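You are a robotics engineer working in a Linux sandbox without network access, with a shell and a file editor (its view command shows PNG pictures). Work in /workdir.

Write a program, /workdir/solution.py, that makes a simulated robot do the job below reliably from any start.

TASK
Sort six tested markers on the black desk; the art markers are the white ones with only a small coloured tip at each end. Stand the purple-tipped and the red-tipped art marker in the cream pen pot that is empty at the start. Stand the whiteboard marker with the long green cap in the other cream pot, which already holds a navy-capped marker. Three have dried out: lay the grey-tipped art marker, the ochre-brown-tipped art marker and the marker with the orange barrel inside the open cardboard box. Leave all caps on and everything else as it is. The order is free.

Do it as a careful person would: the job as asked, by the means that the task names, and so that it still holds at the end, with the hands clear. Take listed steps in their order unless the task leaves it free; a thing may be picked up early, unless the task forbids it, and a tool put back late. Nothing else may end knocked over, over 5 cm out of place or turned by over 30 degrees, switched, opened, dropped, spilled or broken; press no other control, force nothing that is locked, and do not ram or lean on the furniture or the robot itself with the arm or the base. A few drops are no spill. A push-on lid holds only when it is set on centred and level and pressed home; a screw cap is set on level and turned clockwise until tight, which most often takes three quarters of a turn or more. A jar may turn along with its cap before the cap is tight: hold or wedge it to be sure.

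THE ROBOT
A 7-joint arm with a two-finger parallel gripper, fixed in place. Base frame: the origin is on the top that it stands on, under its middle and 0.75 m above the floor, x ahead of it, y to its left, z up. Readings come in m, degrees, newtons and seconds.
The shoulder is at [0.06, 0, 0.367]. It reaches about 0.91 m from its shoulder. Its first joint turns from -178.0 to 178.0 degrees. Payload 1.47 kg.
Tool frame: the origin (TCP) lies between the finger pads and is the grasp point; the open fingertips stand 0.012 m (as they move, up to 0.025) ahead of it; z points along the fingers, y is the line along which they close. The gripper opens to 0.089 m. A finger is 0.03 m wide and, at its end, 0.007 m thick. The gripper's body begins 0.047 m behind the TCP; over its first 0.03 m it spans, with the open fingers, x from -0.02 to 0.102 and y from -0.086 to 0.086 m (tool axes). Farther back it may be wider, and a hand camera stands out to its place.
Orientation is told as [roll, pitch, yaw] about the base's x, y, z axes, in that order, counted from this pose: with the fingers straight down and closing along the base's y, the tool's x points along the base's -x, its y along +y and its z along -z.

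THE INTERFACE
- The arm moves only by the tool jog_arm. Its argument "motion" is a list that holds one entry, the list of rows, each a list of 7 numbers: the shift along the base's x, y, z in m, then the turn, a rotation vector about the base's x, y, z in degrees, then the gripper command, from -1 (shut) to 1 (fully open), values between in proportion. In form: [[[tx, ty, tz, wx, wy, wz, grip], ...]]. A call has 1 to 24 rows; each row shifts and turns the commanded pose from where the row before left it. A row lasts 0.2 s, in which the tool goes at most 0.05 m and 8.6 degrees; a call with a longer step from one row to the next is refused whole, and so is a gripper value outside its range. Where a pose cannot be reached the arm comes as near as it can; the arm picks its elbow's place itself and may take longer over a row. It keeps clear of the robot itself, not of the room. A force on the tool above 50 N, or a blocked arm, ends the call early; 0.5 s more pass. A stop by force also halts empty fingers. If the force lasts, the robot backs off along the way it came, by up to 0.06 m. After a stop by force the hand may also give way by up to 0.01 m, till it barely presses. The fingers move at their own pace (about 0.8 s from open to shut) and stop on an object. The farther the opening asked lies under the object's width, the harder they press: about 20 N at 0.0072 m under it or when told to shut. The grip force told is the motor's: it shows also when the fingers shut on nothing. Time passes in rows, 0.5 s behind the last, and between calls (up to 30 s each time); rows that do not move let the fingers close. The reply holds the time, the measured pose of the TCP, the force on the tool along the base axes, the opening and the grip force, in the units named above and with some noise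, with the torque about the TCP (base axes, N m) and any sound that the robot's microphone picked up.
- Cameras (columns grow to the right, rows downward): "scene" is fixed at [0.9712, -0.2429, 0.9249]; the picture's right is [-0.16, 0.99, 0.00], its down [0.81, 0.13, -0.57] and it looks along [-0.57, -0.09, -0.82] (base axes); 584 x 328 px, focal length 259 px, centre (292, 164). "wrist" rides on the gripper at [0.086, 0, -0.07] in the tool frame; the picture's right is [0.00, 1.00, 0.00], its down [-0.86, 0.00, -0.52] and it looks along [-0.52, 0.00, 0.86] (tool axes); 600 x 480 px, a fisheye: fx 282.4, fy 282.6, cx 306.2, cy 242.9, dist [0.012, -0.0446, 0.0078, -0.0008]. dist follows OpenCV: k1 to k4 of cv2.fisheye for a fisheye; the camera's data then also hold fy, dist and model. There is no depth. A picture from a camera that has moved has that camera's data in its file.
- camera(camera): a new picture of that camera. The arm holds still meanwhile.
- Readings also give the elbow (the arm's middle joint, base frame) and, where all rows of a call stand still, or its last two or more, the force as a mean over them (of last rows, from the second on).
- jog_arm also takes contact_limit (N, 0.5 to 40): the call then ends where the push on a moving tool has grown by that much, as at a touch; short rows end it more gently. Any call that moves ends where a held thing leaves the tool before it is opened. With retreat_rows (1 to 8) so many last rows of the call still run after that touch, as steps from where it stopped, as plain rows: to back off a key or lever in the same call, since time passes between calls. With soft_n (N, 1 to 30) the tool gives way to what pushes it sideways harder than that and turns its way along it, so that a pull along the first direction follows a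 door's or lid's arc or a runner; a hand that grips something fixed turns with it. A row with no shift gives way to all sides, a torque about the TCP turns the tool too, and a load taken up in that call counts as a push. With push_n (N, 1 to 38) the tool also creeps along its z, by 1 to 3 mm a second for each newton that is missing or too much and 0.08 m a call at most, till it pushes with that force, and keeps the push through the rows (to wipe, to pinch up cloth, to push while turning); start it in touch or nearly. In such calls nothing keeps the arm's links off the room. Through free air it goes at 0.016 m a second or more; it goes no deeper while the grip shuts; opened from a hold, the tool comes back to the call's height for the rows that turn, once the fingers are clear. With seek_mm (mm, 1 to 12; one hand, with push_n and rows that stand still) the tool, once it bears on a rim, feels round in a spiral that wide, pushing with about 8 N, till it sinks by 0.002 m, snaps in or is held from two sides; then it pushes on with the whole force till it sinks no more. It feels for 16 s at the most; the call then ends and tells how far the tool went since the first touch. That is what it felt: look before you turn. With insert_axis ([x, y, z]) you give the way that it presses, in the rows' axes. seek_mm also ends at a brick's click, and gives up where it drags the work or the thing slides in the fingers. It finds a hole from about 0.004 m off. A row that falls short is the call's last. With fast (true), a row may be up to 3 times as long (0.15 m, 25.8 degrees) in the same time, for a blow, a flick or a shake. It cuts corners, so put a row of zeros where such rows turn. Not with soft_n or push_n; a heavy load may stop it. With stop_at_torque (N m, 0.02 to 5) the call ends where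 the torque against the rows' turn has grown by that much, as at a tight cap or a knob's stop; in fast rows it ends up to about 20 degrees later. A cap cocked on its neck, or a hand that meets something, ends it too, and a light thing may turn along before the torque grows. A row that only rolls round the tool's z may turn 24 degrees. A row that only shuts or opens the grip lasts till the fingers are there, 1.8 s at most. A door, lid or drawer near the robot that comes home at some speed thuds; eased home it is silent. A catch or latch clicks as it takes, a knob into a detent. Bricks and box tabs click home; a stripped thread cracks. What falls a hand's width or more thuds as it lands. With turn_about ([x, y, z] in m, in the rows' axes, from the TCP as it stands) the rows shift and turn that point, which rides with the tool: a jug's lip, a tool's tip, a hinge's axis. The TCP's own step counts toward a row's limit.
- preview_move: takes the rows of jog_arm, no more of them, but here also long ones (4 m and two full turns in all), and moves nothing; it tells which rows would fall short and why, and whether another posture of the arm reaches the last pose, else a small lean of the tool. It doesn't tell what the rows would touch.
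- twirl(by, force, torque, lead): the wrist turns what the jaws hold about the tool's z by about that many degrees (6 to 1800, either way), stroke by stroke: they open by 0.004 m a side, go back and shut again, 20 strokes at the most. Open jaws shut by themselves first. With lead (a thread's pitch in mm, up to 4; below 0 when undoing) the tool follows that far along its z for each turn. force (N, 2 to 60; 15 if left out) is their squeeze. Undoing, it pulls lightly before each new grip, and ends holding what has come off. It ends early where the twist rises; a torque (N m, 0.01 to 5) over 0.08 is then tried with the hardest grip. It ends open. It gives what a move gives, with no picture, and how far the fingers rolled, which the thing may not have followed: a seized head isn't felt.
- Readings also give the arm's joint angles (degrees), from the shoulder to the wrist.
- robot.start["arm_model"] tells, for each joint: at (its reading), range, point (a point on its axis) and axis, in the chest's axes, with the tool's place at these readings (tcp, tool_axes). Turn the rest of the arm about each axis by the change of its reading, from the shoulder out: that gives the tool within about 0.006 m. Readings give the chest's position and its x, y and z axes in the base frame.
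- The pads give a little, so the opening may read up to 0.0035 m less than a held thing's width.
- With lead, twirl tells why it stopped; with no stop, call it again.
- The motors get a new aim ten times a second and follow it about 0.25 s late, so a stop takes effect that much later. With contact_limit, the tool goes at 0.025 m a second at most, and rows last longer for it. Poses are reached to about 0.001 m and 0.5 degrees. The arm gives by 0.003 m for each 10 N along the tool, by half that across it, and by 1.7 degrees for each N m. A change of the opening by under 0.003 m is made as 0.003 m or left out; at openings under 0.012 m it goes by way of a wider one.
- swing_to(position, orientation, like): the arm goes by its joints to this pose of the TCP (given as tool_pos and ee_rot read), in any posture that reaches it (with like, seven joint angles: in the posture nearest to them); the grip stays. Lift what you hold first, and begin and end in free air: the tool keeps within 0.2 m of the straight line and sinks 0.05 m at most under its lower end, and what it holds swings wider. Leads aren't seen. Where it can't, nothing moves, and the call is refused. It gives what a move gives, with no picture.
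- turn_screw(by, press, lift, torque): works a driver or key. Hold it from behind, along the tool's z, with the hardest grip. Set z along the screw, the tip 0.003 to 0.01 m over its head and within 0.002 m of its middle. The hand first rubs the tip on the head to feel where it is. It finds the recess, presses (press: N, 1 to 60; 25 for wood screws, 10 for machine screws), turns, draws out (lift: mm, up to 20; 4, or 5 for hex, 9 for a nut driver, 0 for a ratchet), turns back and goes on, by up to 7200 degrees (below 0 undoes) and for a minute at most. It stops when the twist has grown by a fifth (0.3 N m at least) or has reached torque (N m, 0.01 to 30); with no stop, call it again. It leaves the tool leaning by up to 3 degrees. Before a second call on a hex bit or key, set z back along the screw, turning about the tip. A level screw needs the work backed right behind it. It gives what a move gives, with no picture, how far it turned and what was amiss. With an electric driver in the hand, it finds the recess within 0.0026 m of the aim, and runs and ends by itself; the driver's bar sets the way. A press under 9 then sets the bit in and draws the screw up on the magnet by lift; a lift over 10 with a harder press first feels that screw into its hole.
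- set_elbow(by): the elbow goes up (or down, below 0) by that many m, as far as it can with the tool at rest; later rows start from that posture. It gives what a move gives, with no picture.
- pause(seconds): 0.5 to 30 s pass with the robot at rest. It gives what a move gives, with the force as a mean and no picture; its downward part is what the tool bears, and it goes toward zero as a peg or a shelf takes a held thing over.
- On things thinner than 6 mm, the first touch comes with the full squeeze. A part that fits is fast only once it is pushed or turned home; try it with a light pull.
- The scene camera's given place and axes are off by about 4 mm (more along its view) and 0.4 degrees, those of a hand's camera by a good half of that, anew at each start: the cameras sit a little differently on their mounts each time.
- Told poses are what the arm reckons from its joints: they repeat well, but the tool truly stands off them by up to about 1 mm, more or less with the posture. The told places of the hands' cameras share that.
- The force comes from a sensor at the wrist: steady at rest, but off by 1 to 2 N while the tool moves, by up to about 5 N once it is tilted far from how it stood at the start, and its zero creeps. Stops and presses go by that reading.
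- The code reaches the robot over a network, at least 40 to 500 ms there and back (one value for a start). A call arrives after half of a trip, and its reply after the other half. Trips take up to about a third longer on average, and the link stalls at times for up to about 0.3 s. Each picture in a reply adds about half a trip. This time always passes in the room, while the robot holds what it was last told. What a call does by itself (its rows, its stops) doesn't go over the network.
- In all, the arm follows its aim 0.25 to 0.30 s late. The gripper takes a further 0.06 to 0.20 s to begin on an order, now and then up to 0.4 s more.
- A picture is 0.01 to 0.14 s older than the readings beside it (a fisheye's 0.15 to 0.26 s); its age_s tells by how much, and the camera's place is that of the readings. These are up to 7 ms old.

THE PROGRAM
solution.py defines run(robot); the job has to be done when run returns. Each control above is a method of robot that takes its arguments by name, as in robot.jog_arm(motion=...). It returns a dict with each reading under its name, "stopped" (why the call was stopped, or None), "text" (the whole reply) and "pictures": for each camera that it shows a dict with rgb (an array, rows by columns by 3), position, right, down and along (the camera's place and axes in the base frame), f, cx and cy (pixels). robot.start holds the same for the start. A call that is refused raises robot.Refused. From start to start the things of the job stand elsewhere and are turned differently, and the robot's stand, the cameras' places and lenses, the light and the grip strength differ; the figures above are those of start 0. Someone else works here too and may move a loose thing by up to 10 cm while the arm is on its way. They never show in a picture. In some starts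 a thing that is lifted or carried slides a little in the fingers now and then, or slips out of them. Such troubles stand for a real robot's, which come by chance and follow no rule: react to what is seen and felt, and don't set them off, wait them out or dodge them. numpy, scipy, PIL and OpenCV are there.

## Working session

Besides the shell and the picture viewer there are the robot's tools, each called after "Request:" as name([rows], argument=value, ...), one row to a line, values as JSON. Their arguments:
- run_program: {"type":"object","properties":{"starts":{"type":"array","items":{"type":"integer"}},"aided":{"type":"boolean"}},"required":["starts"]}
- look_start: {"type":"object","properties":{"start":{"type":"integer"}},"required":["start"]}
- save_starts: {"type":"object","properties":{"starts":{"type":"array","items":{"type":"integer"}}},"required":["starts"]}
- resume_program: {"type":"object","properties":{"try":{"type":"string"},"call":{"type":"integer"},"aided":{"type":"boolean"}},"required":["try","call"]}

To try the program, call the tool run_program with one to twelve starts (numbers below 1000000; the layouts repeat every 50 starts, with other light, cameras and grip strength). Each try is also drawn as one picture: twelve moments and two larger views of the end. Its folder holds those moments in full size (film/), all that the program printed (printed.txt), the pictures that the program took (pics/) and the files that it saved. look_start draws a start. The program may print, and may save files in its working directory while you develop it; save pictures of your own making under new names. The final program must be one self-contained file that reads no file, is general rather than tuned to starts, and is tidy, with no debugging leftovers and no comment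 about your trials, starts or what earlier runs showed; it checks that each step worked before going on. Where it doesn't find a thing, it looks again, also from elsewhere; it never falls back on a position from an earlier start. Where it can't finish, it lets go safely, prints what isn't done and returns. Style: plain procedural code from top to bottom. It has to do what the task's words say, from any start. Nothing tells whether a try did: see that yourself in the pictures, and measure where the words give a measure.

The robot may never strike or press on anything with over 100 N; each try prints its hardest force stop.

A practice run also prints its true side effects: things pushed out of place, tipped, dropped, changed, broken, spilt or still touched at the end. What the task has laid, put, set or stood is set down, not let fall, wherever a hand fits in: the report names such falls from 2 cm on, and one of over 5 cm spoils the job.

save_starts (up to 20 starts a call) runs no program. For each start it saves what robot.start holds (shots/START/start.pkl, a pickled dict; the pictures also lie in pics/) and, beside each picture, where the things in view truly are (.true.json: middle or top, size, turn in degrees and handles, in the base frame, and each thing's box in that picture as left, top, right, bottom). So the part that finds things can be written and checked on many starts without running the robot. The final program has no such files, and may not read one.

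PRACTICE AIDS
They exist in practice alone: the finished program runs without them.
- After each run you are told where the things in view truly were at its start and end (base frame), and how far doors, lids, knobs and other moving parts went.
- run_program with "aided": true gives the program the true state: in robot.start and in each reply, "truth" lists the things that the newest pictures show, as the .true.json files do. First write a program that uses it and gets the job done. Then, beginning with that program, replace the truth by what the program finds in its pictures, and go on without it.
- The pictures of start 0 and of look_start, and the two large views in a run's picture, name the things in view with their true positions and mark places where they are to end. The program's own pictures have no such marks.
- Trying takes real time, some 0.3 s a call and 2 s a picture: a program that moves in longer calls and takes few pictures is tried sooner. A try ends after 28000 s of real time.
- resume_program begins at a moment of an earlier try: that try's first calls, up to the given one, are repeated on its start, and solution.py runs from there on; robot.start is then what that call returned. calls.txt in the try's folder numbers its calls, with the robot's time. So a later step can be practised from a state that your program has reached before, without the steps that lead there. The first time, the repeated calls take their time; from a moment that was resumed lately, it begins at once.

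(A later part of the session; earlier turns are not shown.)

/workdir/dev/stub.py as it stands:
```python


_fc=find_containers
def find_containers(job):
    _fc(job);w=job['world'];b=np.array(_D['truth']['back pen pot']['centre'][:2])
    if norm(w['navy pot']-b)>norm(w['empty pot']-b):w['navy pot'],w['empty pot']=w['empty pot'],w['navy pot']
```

```bash
cd /workdir; ls; ls dev dev/parts; wc -l dev/parts/*; cat dev/build.sh
```

```text
dev
pics
runs
shots
solution.py
start0
trace.txt
view
dev:
at.py
build.sh
data.py
ed.py
exp1.py
exp2.py
kin0.py
mk_held.py
mont.py
parts
parts_v1
parts_v2
show.py
sol.py
stub.py
sum.sh
t_a.py
t_box2.py
t_boxed.py
t_boxfit.py
t_cap.py
t_crowd.py
t_depth.py
t_desk.py
t_drops.py
t_edge.py
t_false.py
t_grey.py
t_hat.py
t_held.py
t_held2.py
t_hovc.py
t_log.py
t_maps.py
t_moves.py
t_o2.py
t_orange.py
t_paper.py
t_pitch.py
t_plan.py
t_plan2.py
t_plate.py
t_pot2.py
t_pots.py
t_rel.py
t_replay.py
t_see1.py
t_see2.py
t_slide.py
t_stage2.py
t_stand.py
t_standbox.py
t_stay.py
tr.sh
vlib.py
wrap.py
x1.py
x2.py
x3.py
xlib.py

dev/parts:
0_head.py
1_see.py
2_find.py
3_arm.py
4_plan.py
5_move.py
6_know.py
7_job.py
  112 dev/parts/0_head.py
  259 dev/parts/1_see.py
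  152 dev/parts/2_find.py
  142 dev/parts/3_arm.py
  216 dev/parts/4_plan.py
   94 dev/parts/5_move.py
  196 dev/parts/6_know.py
  164 dev/parts/7_job.py
 1335 total
cd /workdir; cat dev/parts/*.py > dev/sol.py
case "$1" in
 dev) cat dev/sol.py dev/wrap.py > solution.py; [ -n "$2" ] && echo "_TROUBLE.update($2)" >> solution.py;;
 stub) cat dev/sol.py dev/stub.py dev/wrap.py > solution.py;;
 final) cp dev/sol.py solution.py;;
esac
```

```bash
cd /workdir; cat dev/parts/0_head* dev/parts/1_see* dev/parts/2_find*
```

```text
"""Sort six markers on a desk into two pen pots and a cardboard box.

Things are found by fitting their known shapes to the camera pictures. Grips, set-down poses and
paths are searched with a model of the arm and the hand. Lengths are in metres and angles in
radians, in the base frame unless a name says otherwise. The desk top is the plane z = 0.
"""
import cv2
import numpy as np
from scipy.optimize import linear_sum_assignment
from scipy.spatial.transform import Rotation

# ---------------------------------------------------------------- the things of the job

GOALS = {'purple': 'empty pot', 'red': 'empty pot', 'green': 'navy pot',
         'grey': 'box', 'brown': 'box', 'orange': 'box'}
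POTS = ('empty pot', 'navy pot')
CONTAINERS = ('box', *POTS)

# A marker is kept as its two ends, the capped one last. 'body' is the stretch of the barrel and
# 'tips' are the coloured stretches, measured from the first end; 'hue' is the colour of the tips,
# or None for black.
ART = {'length': 0.151, 'radius': 0.0073, 'barrel': 'white', 'body': (0.006, 0.145),
       'tips': ((0.001, 0.004), (0.147, 0.150))}
MARKERS = {
    'purple': dict(ART, hue=(0.25, -0.50)),
    'red': dict(ART, hue=(1.05, 0.00)),
    'brown': dict(ART, hue=(0.25, 0.40)),
    'grey': dict(ART, hue=(0.00, 0.00)),
    'green': {'length': 0.132, 'radius': 0.008, 'barrel': 'white', 'body': (0.008, 0.098),
              'tips': ((0.002, 0.006), (0.103, 0.112), (0.118, 0.128)), 'hue': (-0.68, 0.50)},
    'orange': {'length': 0.147, 'radius': 0.008, 'barrel': 'orange', 'body': (0.008, 0.117),
               'tips': ((0.003, 0.004), (0.124, 0.128), (0.134, 0.140)), 'hue': None},
    'navy': {'length': 0.142, 'radius': 0.0085, 'barrel': 'white', 'body': (0.008, 0.105),
             'tips': ((0.002, 0.006), (0.110, 0.120), (0.126, 0.138)), 'hue': (0.00, -1.10)},
}

POT_HEIGHT, POT_FLOOR, POT_TOP_RADIUS, POT_FOOT_RADIUS = 0.113, 0.004, 0.0435, 0.0385
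BOX_HALF, BOX_HEIGHT, BOX_FLOOR, BOX_WALL = np.array([0.0875, 0.0525]), 0.045, 0.003, 0.003

UP, DESK = np.array([0.0, 0.0, 1.0]), np.zeros(3)
RANDOM = np.random.default_rng(0)


# ---------------------------------------------------------------- small helpers

def dot(a, b):
    return np.einsum('...i,...i->...', a, b)


def norm(v):
    return np.sqrt(dot(v, v))


def unit(v):
    return v / (norm(v)[..., None] + 1e-12)


def vector(x, y, z):
    return np.stack(np.broadcast_arrays(x, y, z), -1)


def level(yaw):
    """The horizontal unit vector with this heading."""
    return vector(np.cos(yaw), np.sin(yaw), 0.0)


def ramp(x, zero, one):
    return np.clip((x - zero) / (one - zero), 0, 1)


def frame(first, second):
    """Orthonormal axes (as columns) that keep the first direction and come closest to the second."""
    third = unit(np.cross(first, second))
    return np.stack(np.broadcast_arrays(first, np.cross(third, first), third), -1)


def carried(position, axes, points):
    """Points given in the tool frame, in the base frame."""
    return position[..., None, :] + points @ np.swapaxes(axes, -1, -2)


def shortfall(room, wanted):
    """A cost that is 0 with the wanted room to spare, 1 with half of it and 16 with none."""
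    lack = 2 * np.maximum(1 - room / wanted, 0)
    return np.minimum(lack ** 4, 32 * lack)


def search(cost, low, high, count=400, rounds=10, seeds=None):
    """Minimise a vectorised cost within bounds by resampling ever closer round the best trials."""
    low, high = np.asarray(low, float), np.asarray(high, float)
    trials = RANDOM.uniform(low, high, (2 * count, len(low)))
    if seeds is not None:
        trials = np.vstack([np.clip(seeds, low, high), trials])
    costs = cost(trials)
    for spread in np.geomspace(0.15, 0.008, rounds):
        best = np.argsort(costs)[:max(count // 20, 4)]
        steps = RANDOM.normal(size=(count, len(low))) * RANDOM.uniform(0.2, 1, (count, 1))
        fresh = np.clip(trials[RANDOM.choice(best, count)] + spread * (high - low) * steps, low, high)
        trials, costs = np.vstack([trials[best], fresh]), np.concatenate([costs[best], cost(fresh)])
    return trials[np.argmin(costs)], costs.min()


def polish(score, poses, spans):
    """Improve many poses at once, one coordinate after the other, in ever finer steps."""
    for share in (1, 0.4, 0.15, 0.05):
        for step in share * np.diag(spans)[np.nonzero(spans)]:
            trials = poses[:, None] + np.linspace(-1, 1, 11)[:, None] * step
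            scores = score(trials.reshape(-1, len(spans))).reshape(len(poses), -1)
            poses = trials[np.arange(len(poses)), scores.argmax(1)]
    return poses, scores.max(1)


# ---------------------------------------------------------------- pictures

def white_of(picture):
    """The colour that white things have in this camera."""
    pixels = picture['rgb'].reshape(-1, 3).astype(float)
    least, most = pixels.min(1), pixels.max(1)
    neutral = (most < 250) & (most - least < 0.25 * most)
    bright = np.percentile(least[neutral], 97)
    white = np.median(pixels[neutral & (least > 0.75 * bright)], 0)
    return white * bright / white.mean()


def hue_of(rgb):
    """Red over green and green over blue, relative to the brightness."""
    return -np.diff(rgb, axis=-1) / (rgb.mean(-1, keepdims=True) + 0.05)


def make_view(picture, white, balls=()):
    """A picture with one map per material; glare and what the hand or these balls hide are NaN."""
    raw = picture['rgb']
    rgb = cv2.GaussianBlur(raw.astype(np.float32), (0, 0), 0.6) / white.astype(np.float32)
    hue = hue_of(cv2.GaussianBlur(rgb, (0, 0), 0.8))
    glare = cv2.morphologyEx((raw.min(2) > 240).astype(np.uint8), cv2.MORPH_OPEN, np.ones((4, 4)))
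    blind = cv2.dilate(glare, np.ones((5, 5)))
    for centre, radius in balls:
        cv2.circle(blind, np.rint(pixels_of(picture, centre)).astype(int).tolist(), int(radius / pixel_size(picture, centre)), 1, -1)
    blind = blind > 0
    if 'dist' in picture:
        rows, columns = np.indices(blind.shape)
        blind |= (rows > 418) | (np.hypot(columns - picture['cx'], rows - picture['cy']) > 295)
    rgb[blind] = np.nan
    light, red, yellow = rgb.mean(2), hue[..., 0], hue[..., 1]
    cream = ramp(yellow, 0.03, 0.08) * ramp(yellow, 0.30, 0.22) * ramp(red, 0.17, 0.11) * ramp(red, -0.03, 0.02)
    card = ramp(yellow, 0.13, 0.22) * ramp(red, 0.12, 0.20) * ramp(red, 0.60, 0.45)
    return dict(picture, rgb=rgb, light=light, yellow=yellow, white=np.minimum(rgb.min(2), 1.1),
                orange=np.clip(rgb[..., 0] - 1.6 * rgb[..., 2], 0, 1) * ramp(yellow, 0.1, 0.3) * 2,
                cream=cream * ramp(light, 0.15, 0.45), card=card * ramp(light, 0.07, 0.18))


def without_paper(view):
    """The view with broad white areas taken out, so that a barrel shows on paper by its shaded flanks."""
    size = int(0.035 * view['f'] / view['position'][2]) | 1
    sheet = cv2.morphologyEx(np.nan_to_num(view['white'], nan=1.1), cv2.MORPH_OPEN, np.ones((size, size)))
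    return dict(view, white=(view['white'] - sheet) * (1 + 2 * sheet))


def pixels_of(view, points):
    """Where points lie in the picture, as columns and rows."""
    rays = points - view['position']
    x, y, z = rays @ view['right'], rays @ view['down'], rays @ view['along']
    if 'dist' in view:
        off = np.hypot(x, y) + 1e-9
        angle = np.minimum(np.arctan2(off, z), 1.3)
        scale = angle * np.polyval([*view['dist'][::-1], 1], angle ** 2) / off
    else:
        scale = 1 / np.maximum(z, 0.01)
    return view['cx'] + view['f'] * x * scale, view['cy'] + view.get('fy', view['f']) * y * scale


def sample(view, key, points):
    """The values of a map where the points appear."""
    columns, rows = (c.reshape(len(points), -1).astype(np.float32) for c in pixels_of(view, points))
    values = cv2.remap(view[key], columns, rows, cv2.INTER_LINEAR, borderValue=(np.nan,) * 4)
    return values.reshape(points.shape[:-1] + view[key].shape[2:])


def seen_mean(values, share=0.6):
    """The mean of each trial's visible samples, lowered when less than that share is visible."""
    values = values.reshape(len(values), -1)
    return np.nansum(values, 1) / np.maximum(np.isfinite(values).sum(1), share * values.shape[1])


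def pixel_size(view, points):
    return norm(points - view['position']) / view['f']


def edge_step(view, key, points, outward, wide):
    """How much a map falls across an outline, taken both closely and more widely."""
    near = 1.2 * pixel_size(view, points)[..., None]
    steps = [sample(view, key, points - d * outward) - sample(view, key, points + d * outward)
             for d in (near, np.maximum(wide, 1.5 * near))]
    return (steps[0] + steps[1]) / 2


# ---------------------------------------------------------------- how well a shape fits a view

def pot_score(view, places):
    """How well a pot fits at these places: cream inside its dark rim, and cream up to its outline."""
    foot = vector(places[:, 0], places[:, 1], 0.0)[:, None]
    outward = level(np.arange(24) * np.pi / 12)
    rim = foot + POT_TOP_RADIUS * outward + (POT_HEIGHT - 0.003) * UP
    across = unit(np.cross(np.cross(UP, outward), rim - view['position']))
    across *= np.sign(dot(across, outward))[..., None]
    inside = rim - (0.004 + 1.2 * pixel_size(view, rim))[..., None] * across
    darker = 1 - sample(view, 'light', rim) / (sample(view, 'light', inside) + 0.03)
    ring = seen_mean(ramp(darker, 0, 0.7) * ramp(sample(view, 'cream', inside), 0.05, 0.5), 0.5)

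    to_camera = view['position'] - foot
    facing = np.arctan2(to_camera[..., 1], to_camera[..., 0])
    taper = (POT_TOP_RADIUS - POT_FOOT_RADIUS) / POT_HEIGHT
    limb = np.arccos(np.minimum((POT_FOOT_RADIUS + taper * view['position'][2]) / (norm(to_camera[..., :2]) + 1e-6), 1))
    steps = np.linspace(-1, 1, 14)
    outward = level(facing + np.hstack([0.8 * limb * steps[::2], limb * np.sign(steps), np.pi + (np.pi - limb) * steps]))
    heights = np.hstack([np.full(7, 0.002), 0.1 * np.abs(steps), np.full(14, POT_HEIGHT - 0.004)])
    wall = foot + (POT_FOOT_RADIUS + taper * heights[:, None]) * outward + heights[:, None] * UP
    edges = edge_step(view, 'cream', wall, outward, 0.006)
    side_shown = ramp(limb[:, 0], 0.5, 1.1)
    outline = (side_shown * seen_mean(edges[:, :21], 0.4) + 0.7 * seen_mean(edges[:, 21:], 0.4)) / (side_shown + 0.7)
    return np.sqrt(np.maximum(outline, 0) * (0.1 + 0.9 * ring))


def box_points(poses, local):
    """Points given in the box's own frame, for each pose (x, y, yaw)."""
    long, across = level(poses[:, 2])[:, None], level(poses[:, 2] + np.pi / 2)[:, None]
    middle = vector(poses[:, 0], poses[:, 1], 0.0)[:, None]
    return middle + local[..., :1] * long + local[..., 1:2] * across + local[..., 2:] * UP


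def box_score(view, poses):
    """Cardboard inside the outline of the box and none outside."""
    long, short = np.linspace(-0.85, 0.85, 7), np.linspace(-0.75, 0.75, 5)
    local = np.vstack([vector(long, side, 0.0) for side in (-1, 1)] + [vector(side, short, 0.0) for side in (-1, 1)])
    foot = box_points(poses, local * [*BOX_HALF, 0])
    outward = box_points(poses * [0, 0, 1], np.trunc(local))
    from_outside = dot(view['position'] - foot, outward) > 0
    outline = foot + np.where(from_outside, 0, BOX_HEIGHT)[..., None] * UP
    edges = seen_mean(edge_step(view, 'card', outline, outward, 0.005), 0.5)
    beyond = seen_mean(np.hstack([sample(view, 'card', outline + off * outward) for off in (0.01, 0.018)]), 0.3)
    filled = seen_mean(sample(view, 'card', box_points(poses, local * [0.05, 0.02, 0] + BOX_HEIGHT * UP)), 0.3)
    return (edges - beyond) * ramp(filled, 0.02, 0.15)


def marker_score(view, name, ends):
    """How well a marker's barrel fits between these ends: its flanks and where it stops."""
    kind = MARKERS[name]
    key, radius, (first, last) = kind['barrel'], kind['radius'], kind['body']
    along = unit(ends[:, 1] - ends[:, 0])[:, None]
    axis = ends[:, :1] + np.append(np.linspace(first + 0.004, last - 0.004, 12), [first, last])[:, None] * along
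    side = unit(np.cross(along, axis - view['position']))
    barrel = sample(view, key, axis[:, :12])
    scale = np.maximum(seen_mean(barrel, 0.3), 0.3)[:, None] / 2
    flanks = [edge_step(view, key, axis[:, :12] + 0.9 * radius * s, s, 0.003) for s in (side[:, :12], -side[:, :12])]
    skin = axis[:, 12:] + radius * np.cross(along, side[:, 12:])
    stops = edge_step(view, key, skin, along * [[-1], [1]], 0.004)
    outline = 0.65 * seen_mean(np.tanh(np.hstack(flanks) / scale)) + 0.35 * seen_mean(np.tanh(stops / scale), 0.7)
    return seen_mean(ramp(barrel, 0.15, 0.35)) * outline


def tip_colours(view, name, ends):
    """The colours found at three places on each coloured stretch of a marker."""
    kind = MARKERS[name]
    along = unit(ends[:, 1] - ends[:, 0])[:, None]
    axis = ends[:, :1] + np.concatenate([np.linspace(*stretch, 3) for stretch in kind['tips']])[:, None] * along
    facing = np.cross(along, unit(np.cross(along, axis - view['position'])))
    return sample(view, 'rgb', axis + 0.5 * kind['radius'] * facing).reshape(len(ends), -1, 3, 3)


def hue_match(name, hues):
    """How far hues are those of a marker's tips, from 0 to 1. Blur may have paled them."""
    wanted = np.array(MARKERS[name]['hue'])
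    if not wanted.any():
        return ramp(norm(hues), 0.20, 0.11)
    return ramp(norm(hues) / norm(wanted), 0.2, 0.5) * ramp(dot(unit(hues), unit(wanted)), 0.80, 0.93)


def tip_score(view, name, ends):
    """How well the colour of a marker's tips is found at these ends. Grey must be neither black nor white."""
    colours = tip_colours(view, name, ends)
    if MARKERS[name]['hue'] is None:
        return seen_mean(ramp(colours.mean(-1).min(2), 0.45, 0.25), 0.7)
    hues = hue_of(colours)
    match = hue_match(name, np.take_along_axis(hues, np.nan_to_num(norm(hues)).argmax(2)[..., None, None], 2))[..., 0]
    if name == 'grey':
        barrel = seen_mean(sample(view, 'light', np.linspace(ends[:, 0], ends[:, 1], 12, axis=1)[:, 1:-1]), 0.3)
        shade = colours.mean((2, 3)) / (barrel[:, None] + 0.01)
        match *= ramp(shade, 0.18, 0.3) * ramp(shade, 0.97, 0.8)
    return seen_mean(match, 0.7)


def solitude(view, name, ends):
    """Whether markers lie by themselves (1) or in a close row with others like them (0)."""
    key = MARKERS[name]['barrel']
    axis = ends[:, :1] + np.linspace(0.25, 0.75, 4)[:, None] * (ends[:, 1:] - ends[:, :1])
    aside = np.linspace(0.012, 0.045, 12)[:, None, None] * np.cross(UP, unit(ends[:, 1] - ends[:, 0]))[:, None, None]
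    own = np.maximum(seen_mean(sample(view, key, axis)), 0.5)[:, None, None]
    taken = [seen_mean(ramp(sample(view, key, axis[:, None] + side) / own, 0.3, 0.7), 0.3) for side in (aside, -aside)]
    return ramp(np.minimum(*taken), 0.45, 0.25) * ramp(np.maximum(*taken), 1.2, 0.45)


def round_about(view, points, toward, radius):
    """Five points on the half circle round each point that faces this way in the picture."""
    axes = frame(unit(points - view['position']), toward + 0.001 * view['right'])
    turns = np.linspace(-1.5, 1.5, 5)[:, None]
    return points + radius * (np.cos(turns) * axes[..., 1] + np.sin(turns) * axes[..., 2])


def standing_score(view, name, foot, top):
    """How well a marker fits in a pot, seen from above: a coloured top, and a barrel paler than the pot."""
    radius, along = MARKERS[name]['radius'], unit(top - foot)[:, None]
    head = top[:, None] - 0.002 * along
    on, over, beyond = (seen_mean(hue_match(name, hue_of(sample(view, 'rgb', round_about(view, head, along, size * radius)))))
                        for size in (-0.55, 0.55, 1.4))
    axis = foot[:, None] + np.linspace(0.008, 0.095, 10)[:, None] * along
    side = unit(np.cross(along + 0.001 * view['right'], axis - view['position']))
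    flanks = seen_mean(np.hstack([edge_step(view, 'pale', axis + radius * s, s, 0.004) for s in (side, -side)]))
    past_foot = seen_mean(sample(view, 'pale', round_about(view, foot[:, None], -along, 1.4 * radius)))
    barrel = 0.4 * flanks + 0.35 * seen_mean(sample(view, 'pale', axis)) + 0.25 * (1 - past_foot)
    return ((on + over) / 2 - 0.6 * beyond) * (0.4 + 0.6 * barrel)


def on_floor(floor, x, y):
    """Points on a plane, which is given by its slopes along x and y and its height at the origin."""
    return vector(x, y, floor[0] * x + floor[1] * y + floor[2])


def floor_under(name, ends):
    """The plane on which a marker lies."""
    run_xy, rise = ends[1, :2] - ends[0, :2], ends[1, 2] - ends[0, 2]
    slopes = run_xy * rise / dot(run_xy, run_xy)
    return np.append(slopes, ends[0, 2] - MARKERS[name]['radius'] - dot(slopes, ends[0, :2]))


def lying(name, poses, floor):
    """The ends of a marker that lies on a plane at each pose: x, y, heading and a shift along it."""
    x, y, heading, shift = poses.T
    along = unit(on_floor(floor * [1, 1, 0], np.cos(heading), np.sin(heading)))
    stations = shift[:, None] + np.array([-0.5, 0.5]) * MARKERS[name]['length']
    return on_floor(floor, x, y)[:, None] + MARKERS[name]['radius'] * UP + stations[..., None] * along[:, None]


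def turned_round(name, ends):
    """The ends that a marker would have with its barrel in the same place but its cap on the other side."""
    barrel_middle = ends[0] + np.mean(MARKERS[name]['body']) * unit(ends[1] - ends[0])
    return 2 * barrel_middle - ends


def bars_in(view, key, middle, span, floor, count):
    """Poses (x, y, yaw) of the clearest marker-wide bars of a map that lie on a plane."""
    step = 0.002
    ticks = np.arange(-span, span, step)
    top = np.nan_to_num(sample(view, key, on_floor(floor, middle[0] + ticks, middle[1] + ticks[:, None]) + 0.008 * UP))
    size, centre = top.shape, ((len(ticks) - 1) / 2,) * 2
    yaws, strengths = np.arange(0, np.pi, np.pi / 36), []
    for yaw in yaws:
        turn = cv2.getRotationMatrix2D(centre, np.degrees(yaw), 1)
        lines = cv2.blur(cv2.warpAffine(top, turn, size), (45, 1))
        core, gaps = cv2.blur(lines, (1, 3)), cv2.erode(lines, np.ones((4, 1)))
        bar = core - np.maximum(np.roll(gaps, 5, 0), np.roll(gaps, -5, 0))
        strengths.append(cv2.warpAffine(bar, turn, size, flags=cv2.WARP_INVERSE_MAP | cv2.INTER_LINEAR))
    strength, heading, bars = np.max(strengths, 0), yaws[np.argmax(strengths, 0)], []
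    while not bars or len(bars) < count and strength.max() > 0.05:
        row, column = np.unravel_index(strength.argmax(), size)
        yaw = heading[row, column]
        bars.append([middle[0] + ticks[column], middle[1] + ticks[row], yaw])
        reach = np.array([np.cos(yaw), np.sin(yaw)]) * 0.06 / step
        cv2.line(strength, *(np.rint([column, row] + s * reach).astype(int).tolist() for s in (-1, 1)), 0, 7)
    return bars


# ---------------------------------------------------------------- finding things in a view

def places_showing(view, key, middle, span, height, share):
    """The points of a grid on the desk above which this map is strong enough."""
    grid = middle[:2] + np.mgrid[-span:span:0.008, -span:span:0.008].reshape(2, -1).T
    ring = vector(grid[:, 0], grid[:, 1], height)[:, None] + np.linspace(0.015, 0.038, 8)[:, None] * level(2.4 * np.arange(8))
    return grid[np.concatenate([seen_mean(sample(view, key, part), 0.3) for part in np.array_split(ring, 4)]) > share]


def best_fits(score, poses, spans, count, apart):
    """The best few of these poses, each polished and with its score, the best first."""
    if not len(poses):
        return []
    scores = np.concatenate([score(part) for part in np.array_split(poses, len(poses) // 4000 + 1)])
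    seeds = []
    for _ in range(count):
        near = norm(poses[:, :2] - poses[scores.argmax(), :2]) < apart
        seeds.extend(poses[near][np.argsort(-scores[near])[:8]])
        scores[near] = -1
    fits = []
    for pose, value in sorted(zip(*polish(score, np.array(seeds), spans)), key=lambda fit: -fit[1]):
        if all(norm(pose[:2] - other[:2]) > apart for other, _ in fits):
            fits.append((pose, value))
    return fits


def pots_in(view, middle, span):
    places = places_showing(view, 'cream', middle, span, 0.1, 0.15)
    return best_fits(lambda trials: pot_score(view, trials), places, [0.01, 0.01], 5, 0.08)


def boxes_in(view, middle, span):
    places = places_showing(view, 'card', middle, span, 0.04, 0.1)
    poses = np.vstack([np.c_[places, np.full(len(places), yaw)] for yaw in np.arange(18) * np.pi / 18])
    return best_fits(lambda trials: box_score(view, trials), poses, [0.01, 0.01, 0.12], 3, 0.1)


def barrels_in(view, name, middle, span, floor):
    """The ends and scores of barrels like this marker's that lie round about the middle, the best first."""
    bars = bars_in(view, MARKERS[name]['barrel'], middle, span, floor, int(200 * span))

    def score(poses):
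        return marker_score(view, name, lying(name, poses, floor))

    shifts = np.arange(-0.06, 0.061, 0.003)
    seeds = np.array([[[x, y, yaw + half, shift] for shift in shifts] for x, y, yaw in bars for half in (0, np.pi)])
    scores = score(seeds.reshape(-1, 4)).reshape(len(seeds), -1)
    seeds = seeds[np.arange(len(seeds)), scores.argmax(1)]
    promise = scores.max(1) * (0.5 + solitude(view, name, lying(name, seeds, floor)))
    poses, scores = polish(score, seeds[np.argsort(-promise)[:24]], [0.003, 0.003, 0.06, 0.005])
    order = np.argsort(-scores)
    return lying(name, poses[order], floor), scores[order]


def in_box(box, points):
    local = (points - middle_of(box)) @ frame(level(box[2]), UP)
    return (np.abs(local) < [BOX_HALF[0] + 0.002, BOX_HEIGHT, BOX_HALF[1] + 0.002]).all(-1)


def marker_in(view, name, middle, span, floor, box):
    """The ends of the best match for a loose marker round about the middle, and its score."""
    ends, scores = barrels_in(view, name, middle, span, floor)
    scores = scores * tip_score(view, name, ends) * solitude(view, name, ends) * ~in_box(box, ends).all(1)
    return ends[scores.argmax()], scores.max()


def propped_in(views, name, middle, box):
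    """The ends of a marker that may rest on a rim or on another marker, fitted to views from several sides, and its score."""
    eye = views[0]['position']

    def ends_for(trials):
        apparent = lying(name, trials[:, :4], DESK)
        ends = apparent + (eye - apparent) * np.abs(trials[:, 4:, None]) / eye[2]
        return ends.mean(1, keepdims=True) + unit(ends - ends[:, ::-1]) * MARKERS[name]['length'] / 2

    def score(trials):
        ends = ends_for(trials)
        fits = [marker_score(view, name, ends) * tip_score(view, name, ends) for view in views]
        return np.mean(fits, 0) * solitude(views[0], name, ends) * ~in_box(box, ends).all(1)

    rest = np.mgrid[0:4:np.pi, -0.05:0.051:0.005, 0:0.071:0.01, 0:0.071:0.01].reshape(4, -1).T
    bars = bars_in(views[0], MARKERS[name]['barrel'], middle, 0.18, DESK, 12)
    trials = np.vstack([np.c_[np.full((len(rest), 2), (x, y)), rest + [yaw, 0, 0, 0]] for x, y, yaw in bars])
    best, value = best_fits(score, trials, [0.003, 0.003, 0.06, 0.005, 0.008, 0.008], 3, 0.01)[0]
    return ends_for(best[None])[0], value


def boxed_in(view, name, box):
    """The ends of each barrel like this marker's that lies flat in the box. Its shadow spoils the tips' colours."""
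    found = []
    for ends, score in zip(*barrels_in(view, name, box, 0.1, BOX_FLOOR * UP)):
        if score > 0.6 and in_box(box, ends).all() and all(distance_to(name, other, ends.mean(0)) > 0.002 for other in found):
            found.append(ends)
    return found


def held_in(view, name, position, axes, expected):
    """Where a held marker is in the tool frame: as expected, unless it has clearly slid or turned between the pads."""
    along = unit(expected[1] - expected[0])
    pivot = expected[0] + dot([0, 0, 0.018] - expected[0], along) * along

    def ends_for(changes):
        slide, turn, sink, aside = changes.T
        ends = expected - pivot + slide[:, None, None] * along
        ends = ends @ Rotation.from_rotvec(np.outer(turn, [0, -1, 0])).as_matrix()
        return ends + pivot + sink[:, None, None] * np.cross(along, [0, 1, 0]) + aside[:, None, None] * [0, 1, 0]

    def cost(changes):
        ends = carried(position, axes, ends_for(changes))
        return (0.05 * norm(changes / [0.03, 0.3, 0.006, 0.01])
                - marker_score(view, name, ends) - 0.3 * tip_score(view, name, ends))

    slightly, widely = np.array([[0.004, 0.015, 0.002, 0.004], [0.04, 0.6, 0.003, 0.004]])
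    (_, as_expected), (change, as_changed) = search(cost, -slightly, slightly, count=250), search(cost, -widely, widely)
    if as_changed < min(as_expected - 0.11, -0.4):
        return ends_for(change[None])[0] - [0, change[3], 0]
    return expected


def cap_in_front(view, ends):
    """Whether black goes on beyond the front of a held orange barrel; None unless something paler lies behind it."""
    along = unit(ends[1] - ends[0]) * np.sign(dot(ends[0] - ends[1], view['down']))
    first, last = MARKERS['orange']['body']
    middle = (ends + turned_round('orange', ends)).mean(0) / 2
    stretch = middle + ((last - first) / 2 + np.linspace(0.016, 0.024, 5))[:, None] * along
    view = dict(view, behind=np.maximum(view['card'], ramp(view['light'], 0.3, 0.4)))
    offsets = np.array([-0.012, -0.005, -0.0025, 0, 0.0025, 0.005, 0.012])[:, None, None] * view['right']
    left, *on, right = seen_mean(sample(view, 'behind', stretch + offsets))
    if np.mean(on) > 0.75:
        return False
    return True if np.mean(on) < 0.5 and min(left, right) > 0.6 else None


def standing_in(view, name, pot):
    """The foot and the top of a marker that stands in a pot, upright or leaning on the rim, and its score."""
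    lining = np.append(pot, 0.06) + 0.035 * level(np.arange(40.0))
    cream = max(np.median(np.nan_to_num(sample(view, 'yellow', lining))), 0.06)
    view = dict(view, pale=ramp(view['yellow'], 0.95 * cream, 0.5 * cream) * ramp(view['light'], 0.08, 0.2))

    def ends_for(trials):
        foot = vector(*(pot + trials[:, :2]).T, POT_FLOOR + 0.002)
        return foot, foot + MARKERS[name]['length'] * unit(vector(*(trials[:, 2:] - trials[:, :2]).T, POT_HEIGHT))

    def cost(trials):
        through_wall = np.maximum(norm(trials[:, :2]) - 0.031, 0) + np.maximum(norm(trials[:, 2:]) - 0.037, 0)
        unsupported = np.minimum(norm(trials[:, 2:] - trials[:, :2]), np.abs(norm(trials[:, 2:]) - 0.034))
        return 30 * through_wall + 4 * unsupported - standing_score(view, name, *ends_for(trials))

    best, value = search(cost, np.full(4, -0.038), np.full(4, 0.038), count=1000)
    return np.vstack(ends_for(best[None])), -value
```

```bash
cd /workdir; cat dev/parts/3_arm* dev/parts/4_plan*
```

```text
# ---------------------------------------------------------------- the arm and the room it needs

SHOULDER = np.array([0.06, 0.0, 0.367])
UPPER_ARM, FOREARM, HAND = np.array([[0.0525, 0, 0.293], [-0.0775, 0, 0.3425], [-0.076, 0, 0.2468]])
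LOWEST_JOINTS, HIGHEST_JOINTS = np.radians([[-175, -116, -175, 0, -175, -80, -175], [175, 118, 175, 176, 175, 125, 175]])
CAMERA_PLACE, CAMERA_PITCH = np.array([0.086, 0.0, -0.07]), np.radians(31)
WIDE_OPEN, PICK_OPENING, FINGER_REACH, FINGER_HALF = 0.089, 0.032, 0.025, 0.015

# Balls that cover a finger (behind its tip, off its face, radius) and the hand (x, y, z, radius).
FINGER_BALLS = np.array([[0.0035, 0.0035, 0.0035], [0.009, 0.0035, 0.0035], [0.017, 0.007, 0.007], [0.027, 0.007, 0.007],
                         [0.037, 0.007, 0.007], [0.050, 0.013, 0.009], [0.061, 0.024, 0.010], [0.072, 0.040, 0.013]])
HAND_BALLS = np.array([[0, y, z, r] for y in (-0.028, 0, 0.028) for z, r in ((-0.073, 0.033), (-0.10, 0.038), (-0.135, 0.042))]
                      + [[0.093, 0, -0.082, 0.029], [0.062, 0, -0.108, 0.018], [-0.043, 0, -0.102, 0.030],
                         [0, 0, -0.18, 0.05], [0, 0, -0.225, 0.056], [0, 0, -0.27, 0.056]])


def chain_of(joints):
    """The elbow, the wrist, the TCP and the tool's axes for each set of joint angles."""
    upper = Rotation.from_euler('ZYZ', joints[:, :3])
    fore = upper * Rotation.from_euler('Y', joints[:, 3:4])
    hand = fore * Rotation.from_euler('ZY', joints[:, 4:6])
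    elbow = SHOULDER + upper.apply(UPPER_ARM)
    wrist = elbow + fore.apply(FOREARM)
    return elbow, wrist, wrist + hand.apply(HAND), (hand * Rotation.from_euler('Z', joints[:, 6:] + np.pi)).as_matrix()


def angle_about(axis, start, end):
    return np.arctan2(dot(axis, np.cross(start, end)), dot(start, end))


def joints_for(position, axes):
    """The easiest elbow-up posture for each tool pose, and how strained it is."""
    fingers = axes[:, None, :, 2]
    flange = position[:, None] - HAND[2] * fingers
    sides = frame(fingers, SHOULDER - flange)
    swivel = np.radians([0, 3, -3, 7, -7, 12, -12, 20, -20, 32, -32, 48, -48, 70, -70, 95, -95, 125, -125, 160, -160, 180])
    offset = np.cos(swivel)[:, None] * sides[..., 1] + np.sin(swivel)[:, None] * sides[..., 2]
    wrist_axis, span = np.cross(fingers, offset), flange - HAND[0] * offset - SHOULDER
    upper, fore, stretch = norm(UPPER_ARM), norm(FOREARM), norm(span)
    lift = np.arccos(np.clip((upper ** 2 + stretch ** 2 - fore ** 2) / (2 * upper * stretch), -1, 1))
    dip = np.arccos(np.clip((fore ** 2 + stretch ** 2 - upper ** 2) / (2 * fore * stretch), -1, 1))
    upper_angle = (lift + np.arctan(UPPER_ARM[0] / UPPER_ARM[2]))[..., None]
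    fore_angle = (dip - np.arctan(FOREARM[0] / FOREARM[2]))[..., None]
    line, toward, aside = np.moveaxis(frame(unit(span), wrist_axis), -1, 0)
    lean = -(dot(line, wrist_axis) / dot(toward, wrist_axis))[..., None] / np.tan(fore_angle)
    under = np.clip(lean, -1, 1) * toward - np.sqrt(np.maximum(1 - lean ** 2, 0)) * aside * np.sign(aside[..., 2:])
    upper_axis = np.cos(upper_angle) * line - np.sin(upper_angle) * under
    fore_axis = np.cos(fore_angle) * line + np.sin(fore_angle) * under
    elbow_axis = np.cross(line, under)
    shoulder_axis = unit(np.cross(UP, upper_axis))
    shoulder_axis *= np.sign(dot(shoulder_axis, elbow_axis))[..., None]
    joints = np.stack([angle_about(UP, np.array([0.0, 1.0, 0.0]), shoulder_axis),
                       angle_about(shoulder_axis, UP, upper_axis),
                       angle_about(upper_axis, shoulder_axis, elbow_axis),
                       (upper_angle + fore_angle)[..., 0],
                       angle_about(fore_axis, elbow_axis, wrist_axis),
                       angle_about(wrist_axis, fore_axis, fingers),
                       angle_about(fingers, -wrist_axis, axes[:, None, :, 1])], -1)
    elbow = SHOULDER + upper * (np.cos(lift)[..., None] * line - np.sin(lift)[..., None] * under)
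    strain = (shortfall(upper + fore + 0.002 - stretch, 0.012) + shortfall(1 - np.abs(lean[..., 0]), 0.05)
              + shortfall(np.minimum(joints - LOWEST_JOINTS, HIGHEST_JOINTS - joints), 0.3).sum(-1)
              + shortfall(elbow[..., 0] - 0.03, 0.04) + 0.5 * (1 + under[..., 2])
              + 0.15 * (joints[..., 2] ** 2 + joints[..., 4] ** 2) + joints[..., 2] ** 4 + (joints[..., 4] / 1.3) ** 4)
    best = np.arange(len(joints)), strain.argmin(1)
    return joints[best], strain[best]


def arm_balls(joints, opening):
    """Centres and radii of balls that cover the fingers, the hand and the forearm."""
    elbow, wrist, position, axes = chain_of(joints)
    behind, off, radius = FINGER_BALLS.T
    fingers = [np.c_[x * (FINGER_HALF - radius), y * (opening / 2 + off), FINGER_REACH - behind, radius]
               for x in (-1, 0, 1) for y in (-1, 1)]
    balls = np.vstack(fingers + [HAND_BALLS])
    forearm = wrist[:, None] + np.linspace(0, 1, 5)[:, None] * (elbow - wrist)[:, None]
    return np.hstack([carried(position, axes, balls[:, :3]), forearm]), np.append(balls[:, 3], np.full(5, 0.065))


def marker_balls(name, ends):
    radius = MARKERS[name]['radius']
    stations = np.linspace(radius, MARKERS[name]['length'] - radius, 13)[:, None]
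    return ends[..., :1, :] + stations * unit(ends[..., 1:, :] - ends[..., :1, :]), radius


def outside(*excesses):
    """The signed distance from a solid, from how far a point lies beyond each of its bounds."""
    return np.sqrt(sum(np.maximum(e, 0) ** 2 for e in excesses)) + np.minimum(np.max(excesses, 0), 0)


def distance_to(name, place, points):
    """How far points are from the walls of a pot or of the box, or from a marker."""
    if name in POTS:
        wall = np.interp(points[..., 2], [0, POT_HEIGHT], [POT_FOOT_RADIUS, POT_TOP_RADIUS])
        return outside(np.abs(norm(points[..., :2] - place) - wall) - 0.002, points[..., 2] - POT_HEIGHT)
    if name == 'box':
        local = np.abs((points - [*place[:2], 0]) @ frame(level(place[2]), UP))[..., ::2] - BOX_HALF + BOX_WALL / 2
        return outside(np.abs(outside(local[..., 0], local[..., 1])) - BOX_WALL / 2, points[..., 2] - BOX_HEIGHT)
    along = unit(place[1] - place[0])
    stations = np.clip(dot(points - place[0], along), 0.004, MARKERS[name]['length'] - 0.004)
    return norm(points - place[0] - stations[..., None] * along) - MARKERS[name]['radius']


def room_for(world, centres, radii, ignore=None):
    """The least gap between each trial's balls and the robot's stand or the things on the desk."""
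    x, y, z = np.moveaxis(centres, -1, 0)
    gaps = np.minimum(outside(np.abs(x) - 0.143, np.abs(y - 0.04) - 0.175, z - 0.107), np.hypot(x + 0.085, y - 0.16) - 0.035)
    low = z - radii < 0.22
    for name, place in world.items():
        near = low & (norm(centres[..., :2] - middle_of(place)[:2]) - radii < 0.16)
        if name != ignore and near.any():
            gaps[near] = np.minimum(gaps[near], distance_to(name, place, centres[near]))
    return (gaps - radii).min(-1)


def middle_of(place):
    """The point on the desk under the middle of a thing."""
    return np.append(np.atleast_2d(place)[:, :2].mean(0), 0.0)


def crowding(job, centres, radii, margin, floor=0.0, ignore=None):
    """A cost for an arm that comes too near to things, the desk, its own column or the unseen room."""
    heights = centres[..., 2] - radii
    fingers = radii < 0.015
    column = outside(norm(centres[:, :-4, :2] - SHOULDER[:2]) - 0.075, centres[:, :-4, 2] - 0.45) - radii[:-4]
    beyond = beyond_fence(job, centres[:, ~fingers]) + radii[~fingers]
    return (shortfall(room_for(job['world'], centres, radii, ignore), margin)
            + shortfall(heights[:, fingers].min(1) - floor + 0.002, margin / 2)
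            + shortfall(heights[:, ~fingers].min(1) - 0.015, 0.02)
            + shortfall(column.min(1), 0.03) + shortfall(0.24 - beyond.max(1), 0.05))


def fence_round(points):
    """The edges of the area that these points span. The arm keeps close to it, away from walls."""
    normals = level(np.arange(16) * np.pi / 8)[:, :2]
    return normals, (np.array(points)[:, :2] @ normals.T).max(0)


def beyond_fence(job, points):
    normals, offsets = job['fence']
    return (points[..., :2] @ normals.T - offsets).max(-1)


# ---------------------------------------------------------------- choosing poses

FEASIBLE = 14.0
PICK_LIFT, TRAVEL_MARGIN, CLOSE_MARGIN = 0.125, 0.04, 0.008
LONGEST_SWING = np.radians([40, 40, 40, 40, 70, 70, 90])


def present_joints(job):
    return np.radians(job['reading']['joint angles'])


def travel_cost(job, joints):
    """The cost of passing through these postures with what the hand holds."""
    cost = crowding(job, *arm_balls(joints, job['opening']), TRAVEL_MARGIN, 0.05, job['held'])
    if job['held']:
        centres, radius = marker_balls(job['held'], carried(*chain_of(joints)[2:], job['in hand']))
        room = np.minimum(room_for(job['world'], centres, radius, job['held']), centres[..., 2].min(1) - 0.03)
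        cost += shortfall(room, TRAVEL_MARGIN)
    return cost


def stroke_cost(job, position, axes, lift, opening, floor, ignore):
    """The cost of coming straight down to a tool pose from `lift` above it."""
    (joints, strain), (top_joints, top_strain) = joints_for(position, axes), joints_for(position + lift, axes)
    centres, radii = arm_balls(joints, opening)
    crowded = [crowding(job, centres + share * lift[..., None, :], radii, CLOSE_MARGIN, floor, ignore)
               for share in (0, 0.15, 0.5, 1)]
    return np.maximum(strain, top_strain) + np.max(crowded, 0) + shortfall(3 - np.abs(joints - top_joints)[:, 3:].max(1), 1.5)


def grip_pose(name, ends, grips):
    """Tool poses for grips: the tilt along the marker and the distance from its second end.

    The first end points to the camera's side, and the fingertips stop just short of the surface.
    """
    tilt, station = grips[:, :1], grips[:, 1:]
    along, above, _ = frame(unit(ends[0] - ends[1]), UP).T
    fingers, camera_side = np.sin(tilt) * along - np.cos(tilt) * above, np.cos(tilt) * along + np.sin(tilt) * above
    depth = MARKERS[name]['radius'] - 0.001
    corner = -0.011 * np.clip(tilt / 0.35, -1, 1)
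    reach = FINGER_REACH - (depth - (FINGER_HALF - np.abs(corner)) * np.sin(np.abs(tilt))) / np.cos(tilt)
    position = ends[1] + station * along - corner * camera_side - reach * fingers
    return position, np.stack([camera_side, np.cross(fingers, camera_side), fingers], -1)


def grip_bounds(name, goal):
    length = MARKERS[name]['length']
    if goal in POTS:
        return [0.45, 0.016], [0.95, 0.034]
    return [-0.35, 0.3 * length], [0.8, 0.7 * length]


def grip_cost(job, name, goal, ends, grips):
    position, axes = grip_pose(name, ends, grips)
    tilt, station = (0.7, 0.025) if goal in POTS else (0.1, MARKERS[name]['length'] / 2)
    liking = ((grips - [tilt, station]) / [0.5, 0.03]) ** 2
    return liking.sum(1) + stroke_cost(job, position, axes, PICK_LIFT * UP, PICK_OPENING, 0.0, name)


def rest_bounds(goal, half):
    """Bounds for the settings of `rest_pose`, with the hand's heading in one half of the circle."""
    if goal in POTS:
        return [-0.028, -0.028, half - 1.7, 0, -0.028, -0.028], [0.028, 0.028, half + 1.7, 0.03, 0.028, 0.028]
    if goal == 'box':
        return [-0.002, -0.04, half - 0.04, 0, -0.8], [0.002, 0.04, half + 0.04, 0.04, 0.8]
    return [-0.06, -0.06, half - 1.7, 0, -0.3], [0.06, 0.06, half + 1.7, 0.02, 0.3]


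def rest_pose(job, name, goal, in_hand, settings):
    """The tool pose that holds a marker at its goal, and the lift that leads down to it.

    Settings are two offsets from the goal's middle, a heading, the gap left under the marker, and
    either its offsets at a pot's rim or the hand's roll about a lying marker.
    """
    heading, gap = settings[:, 2], settings[:, 3:4]
    if goal in POTS:
        in_hand = np.where((norm(in_hand[:, 0]) > norm(in_hand[:, 1]))[:, None, None], in_hand, in_hand[:, ::-1])
        along = unit(vector(*(settings[:, 4:] - settings[:, :2]).T, POT_HEIGHT))
        first = vector(*(job['world'][goal] + settings[:, :2]).T, POT_FLOOR + 0.001) + gap * along
        across, lift = level(heading), (0.18 - gap) * along
    else:
        x, y, yaw = job['world']['box'] if goal == 'box' else job['picked at'][name]
        along, roll = level(yaw + heading), settings[:, 4:]
        middle = [x, y, floor_of(goal) + MARKERS[name]['radius']] + settings[:, :1] * level(yaw) + settings[:, 1:2] * level(yaw + np.pi / 2)
        first = middle + gap * UP - along * MARKERS[name]['length'] / 2
        across = np.cross(UP, along) * np.sign(in_hand[:, 0, :1] - in_hand[:, 1, :1])
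        across, lift = np.cos(roll) * across + np.sin(roll) * UP, (0.10 - gap) * UP
    axes = frame(along, across) @ np.swapaxes(frame(unit(in_hand[:, 1] - in_hand[:, 0]), np.array([0.0, 1.0, 0.0])), 1, 2)
    return first - np.einsum('nij,nj->ni', axes, in_hand[:, 0]), axes, lift


def floor_of(goal):
    return BOX_FLOOR if goal == 'box' else 0.0


def release_opening(name):
    return 2 * MARKERS[name]['radius'] + 0.006


def rest_cost(job, name, goal, in_hand, settings):
    position, axes, lift = rest_pose(job, name, goal, in_hand, settings)
    centres, radius = marker_balls(name, carried(position, axes, in_hand))
    room = np.min([room_for(job['world'], centres + share * lift[:, None], radius, name) for share in (0, 0.2, 0.45)], 0)
    cost = (stroke_cost(job, position, axes, lift, release_opening(name), floor_of(goal), name)
            + (settings[:, 3] / 0.011) ** 2)
    more_to_come = sum(GOALS[other] == goal and other not in job['inside'] for other in GOALS) > 1
    if goal in POTS:
        return cost + shortfall(room, 0.014) + (norm(settings[:, 4:] - settings[:, :2]) / 0.05) ** 2
    if goal == 'box':
        return cost + shortfall(room, 0.008) + (settings[:, 4] / 0.6) ** 2 + more_to_come * (0.04 - np.abs(settings[:, 1])) / 0.015
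    return cost + shortfall(room, 0.025) + (norm(settings[:, :2]) / 0.04) ** 2


def plan_rest(job, name, goal):
    """The best settings to put the held marker down at a goal, and their cost."""
    in_hand = job['in hand'][None]
    return min((search(lambda settings: rest_cost(job, name, goal, in_hand, settings), *rest_bounds(goal, half))
                for half in (0, np.pi)), key=lambda plan: plan[1])


def plan_grip(job, name, goal):
    """The grip that best serves both picking a marker up and putting it at its goal.

    Returns which way round the marker is taken (1 or -1), the grip and the cost.
    """
    plans = []
    for way, half in ((1, 0), (1, np.pi), (-1, 0), (-1, np.pi)):
        ends = job['world'][name][::way]

        def cost(trials):
            position, axes = grip_pose(name, ends, trials[:, :2])
            in_hand = (ends - position[:, None]) @ axes
            return grip_cost(job, name, goal, ends, trials[:, :2]) + rest_cost(job, name, goal, in_hand, trials[:, 2:])

        best, total = search(cost, *np.hstack([grip_bounds(name, goal), rest_bounds(goal, half)]), count=200)
        plans.append((way, best[:2], total + 1.5 * (name == 'green' and way < 0)))
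    return min(plans, key=lambda plan: plan[2])


def rake_pose(name, ends, tilt, pull):
    """Tool poses that lean out over a marker with the fingertips on its far side, drawn in by `pull`."""
    outward = unit(np.cross(ends[1] - ends[0], UP))
    outward *= np.sign(dot(outward, ends.mean(0) - SHOULDER))
    tilt, pull = np.reshape(tilt, (-1, 1)), np.reshape(pull, (-1, 1))
    fingers, camera_side = np.sin(tilt) * outward - np.cos(tilt) * UP, np.cos(tilt) * outward + np.sin(tilt) * UP
    beyond = MARKERS[name]['radius'] / np.cos(tilt) + 0.005 * np.tan(tilt) - pull
    edge = middle_of(ends) + beyond * outward + 0.002 * UP
    position = edge + FINGER_HALF * camera_side - FINGER_REACH * fingers
    return position, np.stack([camera_side, np.cross(fingers, camera_side), fingers], -1), outward


def plan_rake(job, name):
    """The tilt, the gap behind the marker and the pull that bring it within easy reach, and the cost."""
    ends = job['world'][name]

    def cost(trials):
        tilt, gap, pull = trials.T
        position, axes, outward = rake_pose(name, ends, tilt, -gap)
        drawn = ends - pull[:, None, None] * outward
        room = np.min([room_for(job['world'], *marker_balls(name, ends + share * (drawn - ends)), name)
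                       for share in (0.25, 0.5, 0.75, 1)], 0)
        too_far = np.maximum(norm(drawn.mean(1)[:, :2] - SHOULDER[:2]) - 0.68, 0)
        return (0.3 * stroke_cost(job, position, axes, 0.06 * UP - 0.01 * outward, PICK_OPENING, 0.0, name) + tilt ** 2
                + shortfall(gap + 0.004, 0.012) + shortfall(room, 0.02) + (too_far / 0.04) ** 2 + pull)

    return search(cost, [0.1, 0.0, 0.03], [1.0, 0.008, 0.18], count=200)


def plan_look(job, target, distance, slant, like):
    """A tool pose whose camera sees the target from about that far and slant, in a posture near `like`.

    The target shows beside a held marker, but behind the orange one, whose cap is told against it.
    A held marker is kept away from the edges of the desk, in case it slips.
    """
    raised = 0.36 if job['held'] else 0.2
    aside = {None: 0.0, 'orange': 0.0}.get(job['held'], 0.32)

    def pose(trials):
        sight, pitch = unit(vector(trials[:, 0], trials[:, 1], -1.0)), CAMERA_PITCH - trials[:, 3]
        ray = unit(vector(-np.sin(pitch), aside * np.sign(trials[:, 5]), np.cos(pitch)))
        axes = frame(sight, level(trials[:, 2])) @ np.swapaxes(frame(ray, np.array([0.0, 1.0, 0.0])), 1, 2)
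        return target - trials[:, 4:5] * sight - axes @ CAMERA_PLACE, axes

    def cost(trials):
        position, axes = pose(trials)
        joints, strain = joints_for(position, axes)
        liking = ((trials[:, [0, 1, 3, 4]] - [*slant[:2], raised, distance]) / [0.2, 0.2, 0.15, 0.2 * distance]) ** 2
        near_edge = bool(job['held']) * (np.maximum(beyond_fence(job, position) + 0.03, 0) / 0.05) ** 2
        return strain + travel_cost(job, joints) + liking.sum(1) + near_edge + 0.2 * ((joints - like) ** 2).sum(1)

    best, _ = search(cost, [-1.2, -1.2, -4, 0, 0.7 * distance, -1], [1.2, 1.2, 4, 0.45, 1.6 * distance, 1], count=200)
    return [part[0] for part in pose(best[None])]


def plan_path(job, goal):
    """Postures, each near the last, that lead to a goal posture through free air: straight there, or with a detour."""
    start = present_joints(job)

    def path(detours, legs):
        shares = np.linspace(0, 1, legs + 1)[1:, None]
        aside = ramp(np.minimum(shares, 1 - shares), 0, 0.2) * detours[:, None]
        return np.clip(start + shares * (goal - start) + aside, LOWEST_JOINTS, HIGHEST_JOINTS)

    def cost(detours):
        postures = path(detours, 25)
        return travel_cost(job, postures.reshape(-1, 7)).reshape(len(postures), -1).mean(1) + 0.3 * norm(detours)

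    straight = np.zeros((1, 7))
    if (directly := cost(straight)[0]) > 0.1:
        seeds = RANDOM.normal(size=(20, 7)) * np.linspace(0, 0.2, 20)[:, None]
        detour, value = search(cost, [-0.6, -0.6, -0.6, 0, -0.6, -0.6, -0.6], np.full(7, 0.6), count=50, seeds=seeds)
        if value < directly - 0.05:
            return path(detour[None], 5)[0]
    return path(straight, int((np.abs(goal - start) / LONGEST_SWING).max()) + 1)[0]
```

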